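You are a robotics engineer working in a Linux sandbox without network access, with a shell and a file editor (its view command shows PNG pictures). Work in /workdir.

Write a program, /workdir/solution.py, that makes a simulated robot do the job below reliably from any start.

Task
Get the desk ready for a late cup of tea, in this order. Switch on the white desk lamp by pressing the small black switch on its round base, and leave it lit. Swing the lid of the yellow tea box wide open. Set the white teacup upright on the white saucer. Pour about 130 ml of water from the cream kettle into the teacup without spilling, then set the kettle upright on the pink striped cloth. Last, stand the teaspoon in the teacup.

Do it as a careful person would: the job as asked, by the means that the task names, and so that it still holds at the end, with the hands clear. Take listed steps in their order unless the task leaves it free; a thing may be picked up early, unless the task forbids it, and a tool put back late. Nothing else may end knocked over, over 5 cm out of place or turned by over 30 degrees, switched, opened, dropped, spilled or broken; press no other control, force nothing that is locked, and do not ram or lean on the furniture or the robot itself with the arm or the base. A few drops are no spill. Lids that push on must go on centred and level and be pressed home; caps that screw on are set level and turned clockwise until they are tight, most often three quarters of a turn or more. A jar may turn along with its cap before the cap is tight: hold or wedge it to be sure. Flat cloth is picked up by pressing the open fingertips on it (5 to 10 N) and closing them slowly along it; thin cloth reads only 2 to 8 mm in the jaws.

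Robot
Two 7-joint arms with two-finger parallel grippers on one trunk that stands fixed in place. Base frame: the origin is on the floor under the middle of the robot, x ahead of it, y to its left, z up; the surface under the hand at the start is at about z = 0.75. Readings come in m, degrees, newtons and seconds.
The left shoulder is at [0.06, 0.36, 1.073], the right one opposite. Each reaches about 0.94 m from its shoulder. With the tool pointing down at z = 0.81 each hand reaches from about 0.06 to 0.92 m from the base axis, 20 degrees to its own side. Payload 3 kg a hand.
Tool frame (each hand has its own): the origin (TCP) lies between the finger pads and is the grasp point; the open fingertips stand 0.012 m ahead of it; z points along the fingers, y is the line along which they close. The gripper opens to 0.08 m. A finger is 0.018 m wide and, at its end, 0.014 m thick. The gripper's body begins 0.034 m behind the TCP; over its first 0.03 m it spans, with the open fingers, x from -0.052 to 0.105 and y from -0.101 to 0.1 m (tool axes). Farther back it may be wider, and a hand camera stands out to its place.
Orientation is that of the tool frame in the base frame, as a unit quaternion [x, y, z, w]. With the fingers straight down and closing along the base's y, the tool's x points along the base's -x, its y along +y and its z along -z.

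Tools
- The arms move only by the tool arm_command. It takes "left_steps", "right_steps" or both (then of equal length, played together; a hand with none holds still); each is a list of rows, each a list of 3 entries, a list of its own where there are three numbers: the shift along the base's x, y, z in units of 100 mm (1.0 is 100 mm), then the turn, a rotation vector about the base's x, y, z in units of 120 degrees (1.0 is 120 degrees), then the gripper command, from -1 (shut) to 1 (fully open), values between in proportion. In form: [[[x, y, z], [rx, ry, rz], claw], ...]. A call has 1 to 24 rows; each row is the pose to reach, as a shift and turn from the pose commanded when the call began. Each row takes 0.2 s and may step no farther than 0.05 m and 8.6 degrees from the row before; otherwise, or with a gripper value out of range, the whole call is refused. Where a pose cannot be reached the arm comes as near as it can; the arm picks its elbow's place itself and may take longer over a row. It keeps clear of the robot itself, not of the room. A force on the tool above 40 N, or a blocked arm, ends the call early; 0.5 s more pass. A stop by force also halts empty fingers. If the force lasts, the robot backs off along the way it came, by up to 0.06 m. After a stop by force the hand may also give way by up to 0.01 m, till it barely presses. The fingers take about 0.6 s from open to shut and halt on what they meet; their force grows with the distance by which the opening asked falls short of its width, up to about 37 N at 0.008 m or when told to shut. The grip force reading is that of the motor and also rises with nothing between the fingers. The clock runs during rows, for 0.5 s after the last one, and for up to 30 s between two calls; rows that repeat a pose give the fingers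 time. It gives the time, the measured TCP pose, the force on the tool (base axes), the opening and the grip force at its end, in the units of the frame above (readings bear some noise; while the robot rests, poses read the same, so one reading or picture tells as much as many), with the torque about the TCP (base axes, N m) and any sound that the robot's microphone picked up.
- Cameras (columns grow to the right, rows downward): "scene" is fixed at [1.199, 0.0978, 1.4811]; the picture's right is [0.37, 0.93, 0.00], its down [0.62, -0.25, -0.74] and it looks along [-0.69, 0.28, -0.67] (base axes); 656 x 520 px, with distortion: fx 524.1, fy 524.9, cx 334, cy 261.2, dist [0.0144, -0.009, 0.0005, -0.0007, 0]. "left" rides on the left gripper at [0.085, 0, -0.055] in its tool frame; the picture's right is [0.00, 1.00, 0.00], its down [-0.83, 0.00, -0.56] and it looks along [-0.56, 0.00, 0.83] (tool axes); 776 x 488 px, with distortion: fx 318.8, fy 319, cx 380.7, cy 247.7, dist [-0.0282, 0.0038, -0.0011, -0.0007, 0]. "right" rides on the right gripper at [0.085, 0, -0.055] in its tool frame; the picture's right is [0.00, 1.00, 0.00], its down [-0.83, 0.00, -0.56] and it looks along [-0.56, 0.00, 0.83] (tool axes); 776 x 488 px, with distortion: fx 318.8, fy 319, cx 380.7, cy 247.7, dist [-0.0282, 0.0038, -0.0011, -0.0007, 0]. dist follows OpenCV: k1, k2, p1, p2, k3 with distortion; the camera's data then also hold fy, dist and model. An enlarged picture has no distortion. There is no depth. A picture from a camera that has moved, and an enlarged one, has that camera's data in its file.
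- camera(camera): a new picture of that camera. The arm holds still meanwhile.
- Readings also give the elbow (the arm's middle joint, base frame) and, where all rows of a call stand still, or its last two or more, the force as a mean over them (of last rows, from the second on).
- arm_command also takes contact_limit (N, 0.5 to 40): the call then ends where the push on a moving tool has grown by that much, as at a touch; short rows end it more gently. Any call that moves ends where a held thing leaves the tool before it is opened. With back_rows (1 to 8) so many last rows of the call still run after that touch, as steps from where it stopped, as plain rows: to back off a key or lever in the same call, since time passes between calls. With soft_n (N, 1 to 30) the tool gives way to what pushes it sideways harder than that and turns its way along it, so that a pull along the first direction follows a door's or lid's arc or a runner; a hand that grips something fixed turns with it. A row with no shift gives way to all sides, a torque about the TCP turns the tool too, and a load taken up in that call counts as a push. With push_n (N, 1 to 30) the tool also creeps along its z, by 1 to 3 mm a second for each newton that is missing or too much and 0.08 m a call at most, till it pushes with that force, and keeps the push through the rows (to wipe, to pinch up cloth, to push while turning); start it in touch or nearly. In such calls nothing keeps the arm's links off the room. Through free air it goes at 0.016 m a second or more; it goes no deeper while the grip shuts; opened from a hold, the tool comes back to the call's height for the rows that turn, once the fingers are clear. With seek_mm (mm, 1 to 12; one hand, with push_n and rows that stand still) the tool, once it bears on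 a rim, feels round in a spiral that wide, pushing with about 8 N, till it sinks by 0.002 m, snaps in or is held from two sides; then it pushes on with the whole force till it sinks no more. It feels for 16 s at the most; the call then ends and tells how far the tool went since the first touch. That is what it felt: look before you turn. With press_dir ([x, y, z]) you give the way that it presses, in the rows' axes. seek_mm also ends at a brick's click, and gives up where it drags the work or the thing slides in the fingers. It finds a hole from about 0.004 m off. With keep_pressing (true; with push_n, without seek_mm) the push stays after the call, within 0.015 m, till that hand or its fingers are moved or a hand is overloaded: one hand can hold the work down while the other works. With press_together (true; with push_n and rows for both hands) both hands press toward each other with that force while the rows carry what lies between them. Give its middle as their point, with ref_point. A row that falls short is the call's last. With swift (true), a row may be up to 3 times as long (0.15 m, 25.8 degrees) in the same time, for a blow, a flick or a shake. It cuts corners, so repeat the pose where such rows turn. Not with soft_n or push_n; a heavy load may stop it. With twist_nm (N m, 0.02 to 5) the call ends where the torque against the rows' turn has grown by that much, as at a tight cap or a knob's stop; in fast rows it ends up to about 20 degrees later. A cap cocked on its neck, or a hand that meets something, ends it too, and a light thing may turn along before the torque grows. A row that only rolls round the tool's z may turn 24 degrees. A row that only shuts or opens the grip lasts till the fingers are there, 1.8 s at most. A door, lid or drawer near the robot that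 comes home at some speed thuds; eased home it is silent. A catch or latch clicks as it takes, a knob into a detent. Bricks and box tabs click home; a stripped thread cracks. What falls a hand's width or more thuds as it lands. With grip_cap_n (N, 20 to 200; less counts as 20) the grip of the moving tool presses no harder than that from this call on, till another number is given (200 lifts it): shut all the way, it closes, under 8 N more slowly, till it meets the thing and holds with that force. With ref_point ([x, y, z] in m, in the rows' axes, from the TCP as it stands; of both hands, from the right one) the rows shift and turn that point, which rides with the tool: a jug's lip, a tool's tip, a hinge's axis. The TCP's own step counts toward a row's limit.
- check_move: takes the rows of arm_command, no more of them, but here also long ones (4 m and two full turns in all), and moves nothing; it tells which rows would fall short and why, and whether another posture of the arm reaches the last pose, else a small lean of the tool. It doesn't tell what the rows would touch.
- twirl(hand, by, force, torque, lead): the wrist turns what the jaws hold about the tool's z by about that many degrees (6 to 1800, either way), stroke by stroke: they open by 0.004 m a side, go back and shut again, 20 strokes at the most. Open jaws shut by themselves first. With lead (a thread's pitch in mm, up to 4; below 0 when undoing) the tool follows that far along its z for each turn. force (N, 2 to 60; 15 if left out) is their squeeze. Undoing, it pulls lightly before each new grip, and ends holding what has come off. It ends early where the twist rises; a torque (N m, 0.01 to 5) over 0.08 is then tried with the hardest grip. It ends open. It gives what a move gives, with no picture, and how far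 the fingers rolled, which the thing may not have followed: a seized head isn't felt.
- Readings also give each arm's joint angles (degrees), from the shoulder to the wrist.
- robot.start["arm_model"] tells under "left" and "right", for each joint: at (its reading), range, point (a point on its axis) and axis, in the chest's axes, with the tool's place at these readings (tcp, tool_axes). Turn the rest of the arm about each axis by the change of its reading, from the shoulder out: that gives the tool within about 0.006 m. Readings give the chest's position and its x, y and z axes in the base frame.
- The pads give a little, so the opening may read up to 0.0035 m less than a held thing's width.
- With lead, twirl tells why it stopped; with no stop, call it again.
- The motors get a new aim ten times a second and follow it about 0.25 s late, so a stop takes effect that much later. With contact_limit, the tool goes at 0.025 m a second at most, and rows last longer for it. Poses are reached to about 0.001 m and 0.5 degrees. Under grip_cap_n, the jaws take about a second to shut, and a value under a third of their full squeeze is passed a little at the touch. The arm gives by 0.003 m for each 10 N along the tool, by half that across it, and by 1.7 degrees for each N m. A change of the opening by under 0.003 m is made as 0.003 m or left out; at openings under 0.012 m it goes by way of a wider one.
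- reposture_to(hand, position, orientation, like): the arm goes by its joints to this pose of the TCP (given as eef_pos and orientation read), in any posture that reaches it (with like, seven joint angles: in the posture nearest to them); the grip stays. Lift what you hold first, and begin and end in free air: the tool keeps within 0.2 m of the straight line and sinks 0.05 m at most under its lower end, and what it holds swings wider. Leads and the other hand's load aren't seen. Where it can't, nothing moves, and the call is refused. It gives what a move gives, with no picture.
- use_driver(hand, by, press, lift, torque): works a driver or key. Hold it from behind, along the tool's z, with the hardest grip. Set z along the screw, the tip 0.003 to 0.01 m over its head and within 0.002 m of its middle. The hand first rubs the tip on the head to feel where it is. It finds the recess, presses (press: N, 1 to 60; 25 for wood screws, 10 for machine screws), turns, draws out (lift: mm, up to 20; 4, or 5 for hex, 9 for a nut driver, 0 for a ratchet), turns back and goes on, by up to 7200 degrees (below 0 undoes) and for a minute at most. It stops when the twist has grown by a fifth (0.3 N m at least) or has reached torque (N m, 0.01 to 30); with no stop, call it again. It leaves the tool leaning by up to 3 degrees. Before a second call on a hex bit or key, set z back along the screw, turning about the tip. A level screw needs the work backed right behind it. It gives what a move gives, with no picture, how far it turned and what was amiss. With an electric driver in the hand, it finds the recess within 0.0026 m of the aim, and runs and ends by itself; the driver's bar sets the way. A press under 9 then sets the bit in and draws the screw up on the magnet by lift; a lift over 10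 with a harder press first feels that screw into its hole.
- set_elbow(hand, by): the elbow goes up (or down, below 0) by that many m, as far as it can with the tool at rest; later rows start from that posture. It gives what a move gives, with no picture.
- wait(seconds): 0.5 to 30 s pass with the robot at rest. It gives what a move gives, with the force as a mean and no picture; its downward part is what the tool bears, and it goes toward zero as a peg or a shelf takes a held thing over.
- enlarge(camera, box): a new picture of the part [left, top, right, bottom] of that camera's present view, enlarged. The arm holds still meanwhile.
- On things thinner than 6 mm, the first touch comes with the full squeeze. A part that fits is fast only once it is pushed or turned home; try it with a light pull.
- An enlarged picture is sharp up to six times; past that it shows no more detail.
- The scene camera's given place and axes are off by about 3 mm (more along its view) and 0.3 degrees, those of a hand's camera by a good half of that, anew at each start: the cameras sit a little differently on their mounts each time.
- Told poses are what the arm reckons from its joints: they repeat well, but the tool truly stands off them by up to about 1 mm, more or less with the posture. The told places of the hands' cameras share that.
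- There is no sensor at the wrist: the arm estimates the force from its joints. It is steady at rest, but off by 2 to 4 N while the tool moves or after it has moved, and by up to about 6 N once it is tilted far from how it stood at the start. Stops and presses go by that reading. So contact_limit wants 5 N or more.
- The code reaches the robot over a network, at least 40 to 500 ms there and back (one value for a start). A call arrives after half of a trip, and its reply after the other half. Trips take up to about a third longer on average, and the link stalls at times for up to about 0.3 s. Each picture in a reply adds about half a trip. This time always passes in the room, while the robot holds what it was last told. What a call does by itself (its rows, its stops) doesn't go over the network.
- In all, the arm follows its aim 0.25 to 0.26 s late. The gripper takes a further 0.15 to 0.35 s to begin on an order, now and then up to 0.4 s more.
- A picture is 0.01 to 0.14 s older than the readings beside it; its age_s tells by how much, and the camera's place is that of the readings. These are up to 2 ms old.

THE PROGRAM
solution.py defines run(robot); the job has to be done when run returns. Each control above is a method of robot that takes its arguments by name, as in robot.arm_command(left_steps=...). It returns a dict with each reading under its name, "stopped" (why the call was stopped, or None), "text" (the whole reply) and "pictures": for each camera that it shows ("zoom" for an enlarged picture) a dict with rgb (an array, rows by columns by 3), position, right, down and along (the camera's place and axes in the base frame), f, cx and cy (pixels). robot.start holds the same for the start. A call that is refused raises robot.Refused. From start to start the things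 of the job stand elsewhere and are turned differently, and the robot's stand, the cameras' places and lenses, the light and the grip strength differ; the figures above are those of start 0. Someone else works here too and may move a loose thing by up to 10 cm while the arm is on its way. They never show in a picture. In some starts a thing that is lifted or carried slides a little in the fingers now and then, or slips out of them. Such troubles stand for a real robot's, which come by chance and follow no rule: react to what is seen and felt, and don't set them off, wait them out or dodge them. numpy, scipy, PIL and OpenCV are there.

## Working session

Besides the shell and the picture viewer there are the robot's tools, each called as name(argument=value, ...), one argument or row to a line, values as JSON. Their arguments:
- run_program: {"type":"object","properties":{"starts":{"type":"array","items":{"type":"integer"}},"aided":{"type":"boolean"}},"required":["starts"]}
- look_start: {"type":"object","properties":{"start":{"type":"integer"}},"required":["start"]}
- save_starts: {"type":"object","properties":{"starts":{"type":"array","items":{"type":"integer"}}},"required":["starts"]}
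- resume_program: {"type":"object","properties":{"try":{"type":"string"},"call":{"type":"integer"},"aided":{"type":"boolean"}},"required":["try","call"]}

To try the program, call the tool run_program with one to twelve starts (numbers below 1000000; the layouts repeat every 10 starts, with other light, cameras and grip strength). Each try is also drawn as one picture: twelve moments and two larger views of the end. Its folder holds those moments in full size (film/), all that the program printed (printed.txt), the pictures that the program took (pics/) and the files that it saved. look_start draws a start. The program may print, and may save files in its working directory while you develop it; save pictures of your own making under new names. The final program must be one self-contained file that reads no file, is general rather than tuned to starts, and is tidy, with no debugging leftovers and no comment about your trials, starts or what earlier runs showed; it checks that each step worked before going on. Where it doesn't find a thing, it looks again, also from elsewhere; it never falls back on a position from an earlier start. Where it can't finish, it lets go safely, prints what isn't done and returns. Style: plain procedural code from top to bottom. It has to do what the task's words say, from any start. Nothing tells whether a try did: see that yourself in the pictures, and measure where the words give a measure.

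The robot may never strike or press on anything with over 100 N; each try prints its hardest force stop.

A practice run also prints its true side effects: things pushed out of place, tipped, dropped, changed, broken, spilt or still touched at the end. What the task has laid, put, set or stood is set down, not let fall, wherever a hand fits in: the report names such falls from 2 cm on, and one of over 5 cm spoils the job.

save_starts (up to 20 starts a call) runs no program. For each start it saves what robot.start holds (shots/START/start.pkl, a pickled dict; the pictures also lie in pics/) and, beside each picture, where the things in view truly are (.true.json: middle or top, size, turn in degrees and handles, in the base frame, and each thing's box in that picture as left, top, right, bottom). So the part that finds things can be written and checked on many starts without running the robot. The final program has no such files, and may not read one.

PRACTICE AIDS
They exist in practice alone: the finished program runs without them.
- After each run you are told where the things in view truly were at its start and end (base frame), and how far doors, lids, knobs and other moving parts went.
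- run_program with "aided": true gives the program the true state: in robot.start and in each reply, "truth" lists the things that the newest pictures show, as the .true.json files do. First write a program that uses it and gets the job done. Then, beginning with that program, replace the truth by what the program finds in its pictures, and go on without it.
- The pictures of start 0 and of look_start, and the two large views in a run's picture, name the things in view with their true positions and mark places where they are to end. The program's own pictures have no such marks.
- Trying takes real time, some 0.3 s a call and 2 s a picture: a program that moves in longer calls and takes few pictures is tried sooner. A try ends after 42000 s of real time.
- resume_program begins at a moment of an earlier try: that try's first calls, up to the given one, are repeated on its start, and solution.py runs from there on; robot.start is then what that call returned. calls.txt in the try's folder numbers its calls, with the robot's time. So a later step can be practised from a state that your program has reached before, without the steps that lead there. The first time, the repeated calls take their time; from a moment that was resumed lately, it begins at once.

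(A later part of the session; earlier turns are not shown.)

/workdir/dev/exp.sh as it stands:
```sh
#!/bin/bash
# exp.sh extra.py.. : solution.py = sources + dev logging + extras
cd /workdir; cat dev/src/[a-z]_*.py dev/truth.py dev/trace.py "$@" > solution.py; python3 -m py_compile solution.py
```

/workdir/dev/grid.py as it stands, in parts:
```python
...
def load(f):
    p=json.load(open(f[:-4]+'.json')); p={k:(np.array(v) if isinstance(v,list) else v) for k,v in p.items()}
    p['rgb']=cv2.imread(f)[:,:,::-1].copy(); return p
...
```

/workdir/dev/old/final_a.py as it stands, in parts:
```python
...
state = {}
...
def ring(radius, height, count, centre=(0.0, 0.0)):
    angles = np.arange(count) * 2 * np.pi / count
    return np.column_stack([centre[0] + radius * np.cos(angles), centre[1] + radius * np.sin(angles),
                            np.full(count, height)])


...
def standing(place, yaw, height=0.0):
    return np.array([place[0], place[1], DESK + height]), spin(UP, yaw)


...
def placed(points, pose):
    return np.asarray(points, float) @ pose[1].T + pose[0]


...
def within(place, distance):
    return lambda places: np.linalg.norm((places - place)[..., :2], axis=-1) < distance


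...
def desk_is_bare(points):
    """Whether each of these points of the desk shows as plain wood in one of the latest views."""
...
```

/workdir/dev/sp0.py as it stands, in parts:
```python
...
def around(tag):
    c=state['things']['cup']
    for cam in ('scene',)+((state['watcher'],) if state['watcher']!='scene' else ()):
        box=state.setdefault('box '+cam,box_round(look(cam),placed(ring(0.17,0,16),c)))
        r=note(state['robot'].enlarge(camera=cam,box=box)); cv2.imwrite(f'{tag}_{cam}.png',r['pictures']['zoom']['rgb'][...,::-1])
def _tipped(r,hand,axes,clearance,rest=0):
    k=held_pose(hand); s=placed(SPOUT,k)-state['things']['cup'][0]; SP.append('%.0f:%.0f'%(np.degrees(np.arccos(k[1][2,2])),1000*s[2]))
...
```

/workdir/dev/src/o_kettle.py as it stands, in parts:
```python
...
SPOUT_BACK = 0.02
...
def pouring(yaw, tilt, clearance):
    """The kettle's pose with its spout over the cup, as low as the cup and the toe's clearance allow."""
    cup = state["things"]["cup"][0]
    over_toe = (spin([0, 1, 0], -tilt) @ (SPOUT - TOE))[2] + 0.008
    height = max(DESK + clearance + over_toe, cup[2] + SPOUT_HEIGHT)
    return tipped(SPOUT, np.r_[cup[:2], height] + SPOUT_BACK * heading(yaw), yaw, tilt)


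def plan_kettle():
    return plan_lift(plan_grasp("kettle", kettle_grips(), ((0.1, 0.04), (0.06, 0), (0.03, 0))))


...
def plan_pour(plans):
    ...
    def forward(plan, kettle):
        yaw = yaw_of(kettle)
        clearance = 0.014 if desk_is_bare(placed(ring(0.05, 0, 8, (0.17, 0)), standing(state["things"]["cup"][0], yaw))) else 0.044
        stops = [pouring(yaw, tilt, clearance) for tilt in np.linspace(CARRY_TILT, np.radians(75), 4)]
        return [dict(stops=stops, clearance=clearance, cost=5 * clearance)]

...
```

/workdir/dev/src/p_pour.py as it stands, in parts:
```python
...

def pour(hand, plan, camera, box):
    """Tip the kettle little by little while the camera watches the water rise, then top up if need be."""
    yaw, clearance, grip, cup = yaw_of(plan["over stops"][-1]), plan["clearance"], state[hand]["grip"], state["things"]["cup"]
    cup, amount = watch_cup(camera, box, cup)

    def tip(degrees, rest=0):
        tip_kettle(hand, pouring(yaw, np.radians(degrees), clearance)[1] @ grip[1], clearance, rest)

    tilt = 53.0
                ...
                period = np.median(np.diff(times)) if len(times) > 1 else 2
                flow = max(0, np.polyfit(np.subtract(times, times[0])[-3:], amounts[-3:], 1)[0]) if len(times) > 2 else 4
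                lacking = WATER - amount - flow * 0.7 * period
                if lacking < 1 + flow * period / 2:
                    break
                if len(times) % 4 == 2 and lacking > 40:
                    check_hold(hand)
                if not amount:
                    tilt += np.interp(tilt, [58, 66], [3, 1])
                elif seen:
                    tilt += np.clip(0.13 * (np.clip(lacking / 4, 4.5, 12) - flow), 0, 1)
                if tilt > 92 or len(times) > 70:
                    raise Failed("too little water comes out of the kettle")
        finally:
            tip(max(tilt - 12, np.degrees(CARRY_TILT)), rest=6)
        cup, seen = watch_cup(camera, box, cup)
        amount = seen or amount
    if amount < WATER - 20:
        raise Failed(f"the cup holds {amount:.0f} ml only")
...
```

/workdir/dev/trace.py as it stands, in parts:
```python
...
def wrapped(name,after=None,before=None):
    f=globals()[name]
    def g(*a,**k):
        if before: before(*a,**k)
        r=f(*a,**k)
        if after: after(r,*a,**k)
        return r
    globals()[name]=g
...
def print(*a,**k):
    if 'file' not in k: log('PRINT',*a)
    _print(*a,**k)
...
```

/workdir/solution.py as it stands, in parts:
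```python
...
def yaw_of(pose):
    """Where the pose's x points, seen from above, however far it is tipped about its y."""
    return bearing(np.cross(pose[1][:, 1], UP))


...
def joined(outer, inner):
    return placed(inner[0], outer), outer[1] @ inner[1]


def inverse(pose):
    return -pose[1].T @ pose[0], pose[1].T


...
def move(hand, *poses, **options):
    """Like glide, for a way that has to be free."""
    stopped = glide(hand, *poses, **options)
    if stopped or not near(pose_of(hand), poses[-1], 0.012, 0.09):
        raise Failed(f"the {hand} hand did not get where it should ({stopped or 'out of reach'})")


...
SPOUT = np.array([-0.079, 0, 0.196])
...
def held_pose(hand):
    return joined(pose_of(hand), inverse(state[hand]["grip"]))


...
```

```bash
cd /workdir; sed -n 528,556p solution.py; grep -n "free spots" solution.py; sed -n 1026,1030p solution.py
```

```text
# box's opening edge or the lamp's shade. Cylinders are given by their two ends and their radius.
BULK = {
    "kettle": [((0, 0, 0), (0, 0, 0.06), 0.079), ((0, 0, 0.06), (0, 0, 0.12), 0.074),
               ((0, 0, 0.12), (0, 0, 0.165), 0.069), ((0, 0, 0.165), (0, 0, 0.206), 0.064),
               ((-0.06, 0, 0.17), (-0.06, 0, 0.199), 0.022), ((-0.015, 0, 0.2), (-0.015, 0, 0.229), 0.014),
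               ((0.06, 0, 0.181), (0.125, 0, 0.181), 0.013), ((0.129, 0, 0.04), (0.124, 0, 0.18), 0.014),
               ((0.07, 0, 0.04), (0.125, 0, 0.05), 0.014), ((0.053, -0.092, 0.01), (0.053, -0.092, 0.028), 0.02)],
    "cup": [((0, 0, 0), (0, 0, 0.063), 0.044), ((0.056, 0, 0.01), (0.056, 0, 0.057), 0.014)],
    "saucer": [((0, 0, 0), (0, 0, 0.021), 0.076)],
    "box": [((0, y, 0), (0, y, 0.051), 0.039) for y in (-0.022, 0.022)],
    "lid": [((-0.045, y, 0.05), (-0.045, y, 0.112), 0.022) for y in (-0.03, 0, 0.03)],
    "lamp base": [((0, 0, 0), (0, 0, 0.02), 0.087)],
    "lamp": [((0, 0, 0), (0, 0, 0.06), 0.022), ((0, 0, 0.04), (-0.047, 0, 0.28), 0.026),
             ((-0.055, 0, 0.26), (0.18, 0, 0.41), 0.026), ((0.175, 0, 0.455), (0.2, 0, 0.38), 0.04),
             ((0.203, 0, 0.385), (0.226, 0, 0.32), 0.078)],
}
# Where the tall things may be as long as they have not been seen: the kettle anywhere, the lamp on the far side.
UNSEEN = {"kettle": (np.array([0.55, 0, DESK]), np.array([0.55, 0, DESK + 0.23]), 0.8),
          "lamp": (np.array([2.5, 0, DESK]), np.array([2.5, 0, DESK + 0.46]), 2.0)}
TRUNK = [(np.array([-0.05, 0, 0.6]), np.array([-0.05, 0, 1.9]), 0.06)]
# Balls that wrap a thing that is carried.
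LOADS = {
    "kettle": np.array([[*p, 0.011] for p in ring(0.068, 0.01, 22)] + [[*p, 0.012] for p in ring(0.05, 0.19, 12)]
                       + [[0, 0, 0.072, 0.073], [0, 0, 0.105, 0.07], [0, 0, 0.14, 0.066], [-0.068, 0, 0.188, 0.011],
                          [-0.015, 0, 0.216, 0.013], [0.053, -0.092, 0.02, 0.02], [0.1, 0, 0.04, 0.014]]
                       + [[0.127, 0, z, 0.015] for z in (0.05, 0.08, 0.11, 0.14, 0.17)]),
    "cup": np.array([[0, 0, 0.038, 0.04], [0.054, 0, 0.038, 0.016]] + [[*p, 0.008] for p in ring(0.037, 0.056, 10)]),
    "spoon": np.array([[x, 0, 0.006, 0.005] for x in (-0.066, -0.045, 0, 0.02)] + [[x, 0, 0.008, 0.011] for x in (0.04, 0.058)]),
}
1611:    state["free spots"].append(state["things"]["cup"][0])
1750:    state["free spots"].append(state["things"]["kettle"][0])
2022:             for turn in np.radians([0, 45, -45, 90, -90, 135, -135, 179]) for spot in state["free spots"][::-1]]
2107:                  "misses": {name: [] for name in THINGS}, "free spots": [], "lid open": False, "lid angle": 0, "poured": 0,
def within(place, distance):
    return lambda places: np.linalg.norm((places - place)[..., :2], axis=-1) < distance


def keep(name, pose):
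```

```bash
cd /workdir; cp -r dev/src dev/old/src_a; python3 - <<'E'
p='dev/src/o_kettle.py'; s=open(p).read()
old='''        clearance = 0.014 if desk_is_bare(placed(ring(0.05, 0, 8, (0.17, 0)), standing(state["things"]["cup"][0], yaw))) else 0.044
'''
assert old in s
s=s.replace(old,'''        clearance = toe_clearance(yaw)
''')
s=s.replace('''def plan_kettle():
''','''def toe_clearance(yaw):
    """How far the pouring kettle's toe keeps off the desk: least over bare wood, most over what is unknown."""
    things = state["things"]
    under = placed(ring(0.05, 0, 8, (0.17, 0)), standing(things["cup"][0], yaw))
    if desk_is_bare(under):
        return 0.014
    flat_places = [things[name][0] for name in ("cloth", "spoon") if name in things] + [state["kettle's spot"]]
    is_flat = np.any([within(place, 0.085)(under) for place in flat_places], axis=0)
    return 0.024 if desk_is_bare(under[~is_flat]) else 0.044


def plan_kettle():
    state["kettle's spot"] = state["things"]["kettle"][0]
''',1)
open(p,'w').write(s)
E
grep -n "plan_kettle\b" dev/src/*.py; sed -n 1431,1476p dev/old/final_a.py; sed -n 1002,1012p dev/old/final_a.py; sed -n 1084,1091p dev/old/final_a.py; sed -n 1340,1358p dev/old/final_a.py
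```

```text
dev/src/o_kettle.py:54:def plan_kettle():
dev/src/o_kettle.py:129:    return plan_shift("kettle", plan_grasp("kettle", grips, ((0.07, 0), (0.03, 0))), goals, ways, plan_kettle, least)
dev/src/o_kettle.py:133:    plan, follow_thing = grasp("kettle", plan_kettle, make_room(plan_kettle, "kettle", plan_kettle_turn, 0.45))
def plan_shift(name, grasps, goals, ways, planner, least):
    """Plans to set a thing at one of the goals, where the planner finds more ease than least.

    ways(pose, goal) lists dicts with the thing's stops.
    """
    was, chosen = state["things"][name], []
    for goal in goals[state["attempt"]:] + goals[:state["attempt"]]:
        plans = plan_release(plan_carry(grasps, name, "shift", lambda plan, pose: ways(pose, goal)), name)
        if plans:
            state["things"][name] = goal
            ease = min(plans[0]["ease"] + 0.3, max([plan["ease"] for plan in planner()], default=0))
            state["things"][name] = was
            if ease > least + 0.1:
                least, chosen = ease, plans
        if least > 0.6:
            break
    return chosen


def make_room(planner, name, shift_planner, wanted):
    """The planner's plans; while they have less ease than wanted, the named thing is shifted first."""
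    plans = planner()
    for _ in range(2):
        ease = plans[0]["ease"] if plans else 0
        shifts = shift_planner(ease) if ease < wanted and name in state["things"] else []
        if not shifts:
            break
        plan, follow_thing = grasp(name, lambda: shift_planner(0), shifts)
        hand, stops = plan["hand"], [follow_thing(stop) for stop in plan["shift stops"]]
        if name == "kettle":
            carry(hand, *stops, step=0.008, angle=0.06, rest=2)
        else:
            stops[1:] = [(planned[0], stop[1]) for planned, stop in zip(plan["shift stops"][1:], stops[1:])]
            carry(hand, *stops[:-1], raised(stops[-1], 0.008), step=0.012, angle=0.08)
            check_hold(hand)
            lower(hand, stops[-1], spare=0.005)
        let_go(hand)
        seen = look_closely(name, hand)
        go_home(hand)
        if not seen:
            survey(name)
        plans = planner()
    return plans


# ---------------------------------------------------------------- the lamp
def whereabouts():
    return {**state["things"], **{state[hand]["holds"]: held_pose(hand) for hand in HANDS if state[hand]["holds"]}}


# ---------------------------------------------------------------- looking

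THINGS = ("kettle", "cup", "saucer", "lamp", "box", "cloth", "spoon")
# How far a thing tends to slip in the fingers, along and about the tool's axes.
SLIPS = {"cup": np.array([0.003, 0.001, 0.005, 0.03, 0.14, 0.04]), "kettle": np.array([0.003, 0.001, 0.003, 0.05, 0.05, 0.03])}


def take_stock(views):
    """Bring the places of the things up to date. The lamp is left alone, since it looks quite different once lit."""
    state["views"] = views
    for name in THINGS:
        if name not in (state["left"]["holds"], state["right"]["holds"]) and not (name == "lamp" and name in state["things"]):
            locate(views, name, thorough=False)


def grasp(name, planner, plans=None):
    """Take a thing in the fingers. Gives the plan and the function that fits its poses to the thing."""
    plan, follow_thing = approach(name, planner, plans)
    hand, aim = plan["hand"], follow_thing(plan["aim"])
    if name == "spoon":
        if glide(hand, raised(aim, -0.005), step=0.001, contact_limit=6):
            move(hand, raised(pose_of(hand), 0.0015))
        if not near(pose_of(hand), aim, 0.008, 0.1):
            raise Failed("the fingers met something beside the spoon")
    else:
        move(hand, aim, step=0.008, contact_limit=10)
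    if not WIDTHS[name][0] < set_jaws(hand, 0) < WIDTHS[name][1]:
        set_jaws(hand, OPENINGS[name])
        raise Failed(f"the fingers missed the {name}")
    grip = joined(inverse(joined(state["things"][name], plan.get("nudge", UNMOVED))), pose_of(hand))
    state[hand].update(holds=name, grip=grip, load=load_of(name, grip))
    state[hand]["trail"] = [held_pose(hand)]
    return plan, follow_thing
```

```bash
cd /workdir; python3 - <<'E'
p='dev/src/o_kettle.py'; s=open(p).read()
s=s.replace('''    state["kettle's spot"] = state["things"]["kettle"][0]
''','')
s=s.replace('''    flat_places = [things[name][0] for name in ("cloth", "spoon") if name in things] + [state["kettle's spot"]]
    is_flat = np.any([within(place, 0.085)(under) for place in flat_places], axis=0)
''','''    # Nothing tall stands where the cloth and the spoon lie, or where the kettle was taken from.
    is_flat = np.any([within(things[name][0], 0.085)(under) for name in ("cloth", "spoon", "kettle") if name in things], axis=0)
''')
open(p,'w').write(s)
import pickle
V={}
for i,n in enumerate([302,312,322,332,342,352,306,316,326,336,346,356]):
    st=pickle.load(open(f'shots/{n}/start.pkl','rb')); key=round(float(st['pictures']['scene']['f']),1),round(float(st['pictures']['left']['f']),1)
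    V[key]='PQR'[i%3]; print(n,key,V[key])
src=open('dev/src/p_pour.py').read(); g=src[src.index('def pour('):].replace('def pour(','def gentle_pour(')
g=g.replace("np.interp(tilt, [58, 66], [3, 1])","np.interp(tilt, [58, 66, 69, 72], [3, 1, 1, 0.55])").replace("np.clip(lacking / 4, 4.5, 12)","np.clip(lacking / 4, 4.5, 8)")
open('dev/sp1.py','w').write(g+'''
wrapped('gentle_pour',_poured)
def smooth_tip(hand, axes, clearance, rest=0):
    kettle = joined((np.zeros(3), axes), inverse(state[hand]["grip"]))
    wanted = pouring(yaw_of(kettle), np.arctan2(kettle[1][2, 0], kettle[1][2, 2]), clearance)
    goal=(placed(SPOUT, wanted) - placed(SPOUT, kettle), axes)
    if rest: move(hand, goal, step=0.025, angle=0.11, rest=rest)
    else: move(hand, goal, step=0.003, angle=np.radians(0.5), rest=0)
    _tipped(None,hand,axes,clearance); TILT[0]=np.degrees(np.arccos(held_pose(hand)[1][2,2]))
VARIANTS=%r
_run4=run
def run(robot):
    global SPOUT_BACK,pour,tip_kettle
    p=robot.start['pictures']; v=VARIANTS[round(float(p['scene']['f']),1),round(float(p['left']['f']),1)]
    open('variant.txt','w').write(v)
    if v!='P': SPOUT_BACK=0.027
    if v=='R': pour,tip_kettle=gentle_pour,smooth_tip
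    _run4(robot)
'''%V)
E
diff dev/old/src_a/o_kettle.py dev/src/o_kettle.py; bash dev/exp.sh dev/sp0.py dev/sp1.py; python3 - <<'E'
import sys; sys.path.insert(0,'/workdir')
import solution as s, numpy as np
s.state.update(things={'cup':s.standing(np.array([0.57,-0.29]),0),'kettle':s.standing(np.array([0.39,-0.29]),0)})
s.desk_is_bare=lambda p: len(p)==0
print([s.toe_clearance(a) for a in np.radians([180,150,90])])
E
```

```text
302 (539.4, 318.8) P
312 (505.3, 318.8) Q
322 (510.0, 318.8) R
332 (515.2, 318.8) P
342 (503.8, 318.8) Q
352 (564.6, 318.8) R
306 (506.0, 318.8) P
316 (703.0, 318.8) Q
326 (585.7, 318.8) R
336 (561.3, 318.8) P
346 (580.8, 318.8) Q
356 (540.6, 318.8) R
42a43,53
> def toe_clearance(yaw):
>     """How far the pouring kettle's toe keeps off the desk: least over bare wood, most over what is unknown."""
>     things = state["things"]
>     under = placed(ring(0.05, 0, 8, (0.17, 0)), standing(things["cup"][0], yaw))
>     if desk_is_bare(under):
>         return 0.014
>     # Nothing tall stands where the cloth and the spoon lie, or where the kettle was taken from.
>     is_flat = np.any([within(things[name][0], 0.085)(under) for name in ("cloth", "spoon", "kettle") if name in things], axis=0)
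>     return 0.024 if desk_is_bare(under[~is_flat]) else 0.044
> 
> 
70c81
<         clearance = 0.014 if desk_is_bare(placed(ring(0.05, 0, 8, (0.17, 0)), standing(state["things"]["cup"][0], yaw))) else 0.044
---
>         clearance = toe_clearance(yaw)
[0.024, 0.044, 0.044]
```

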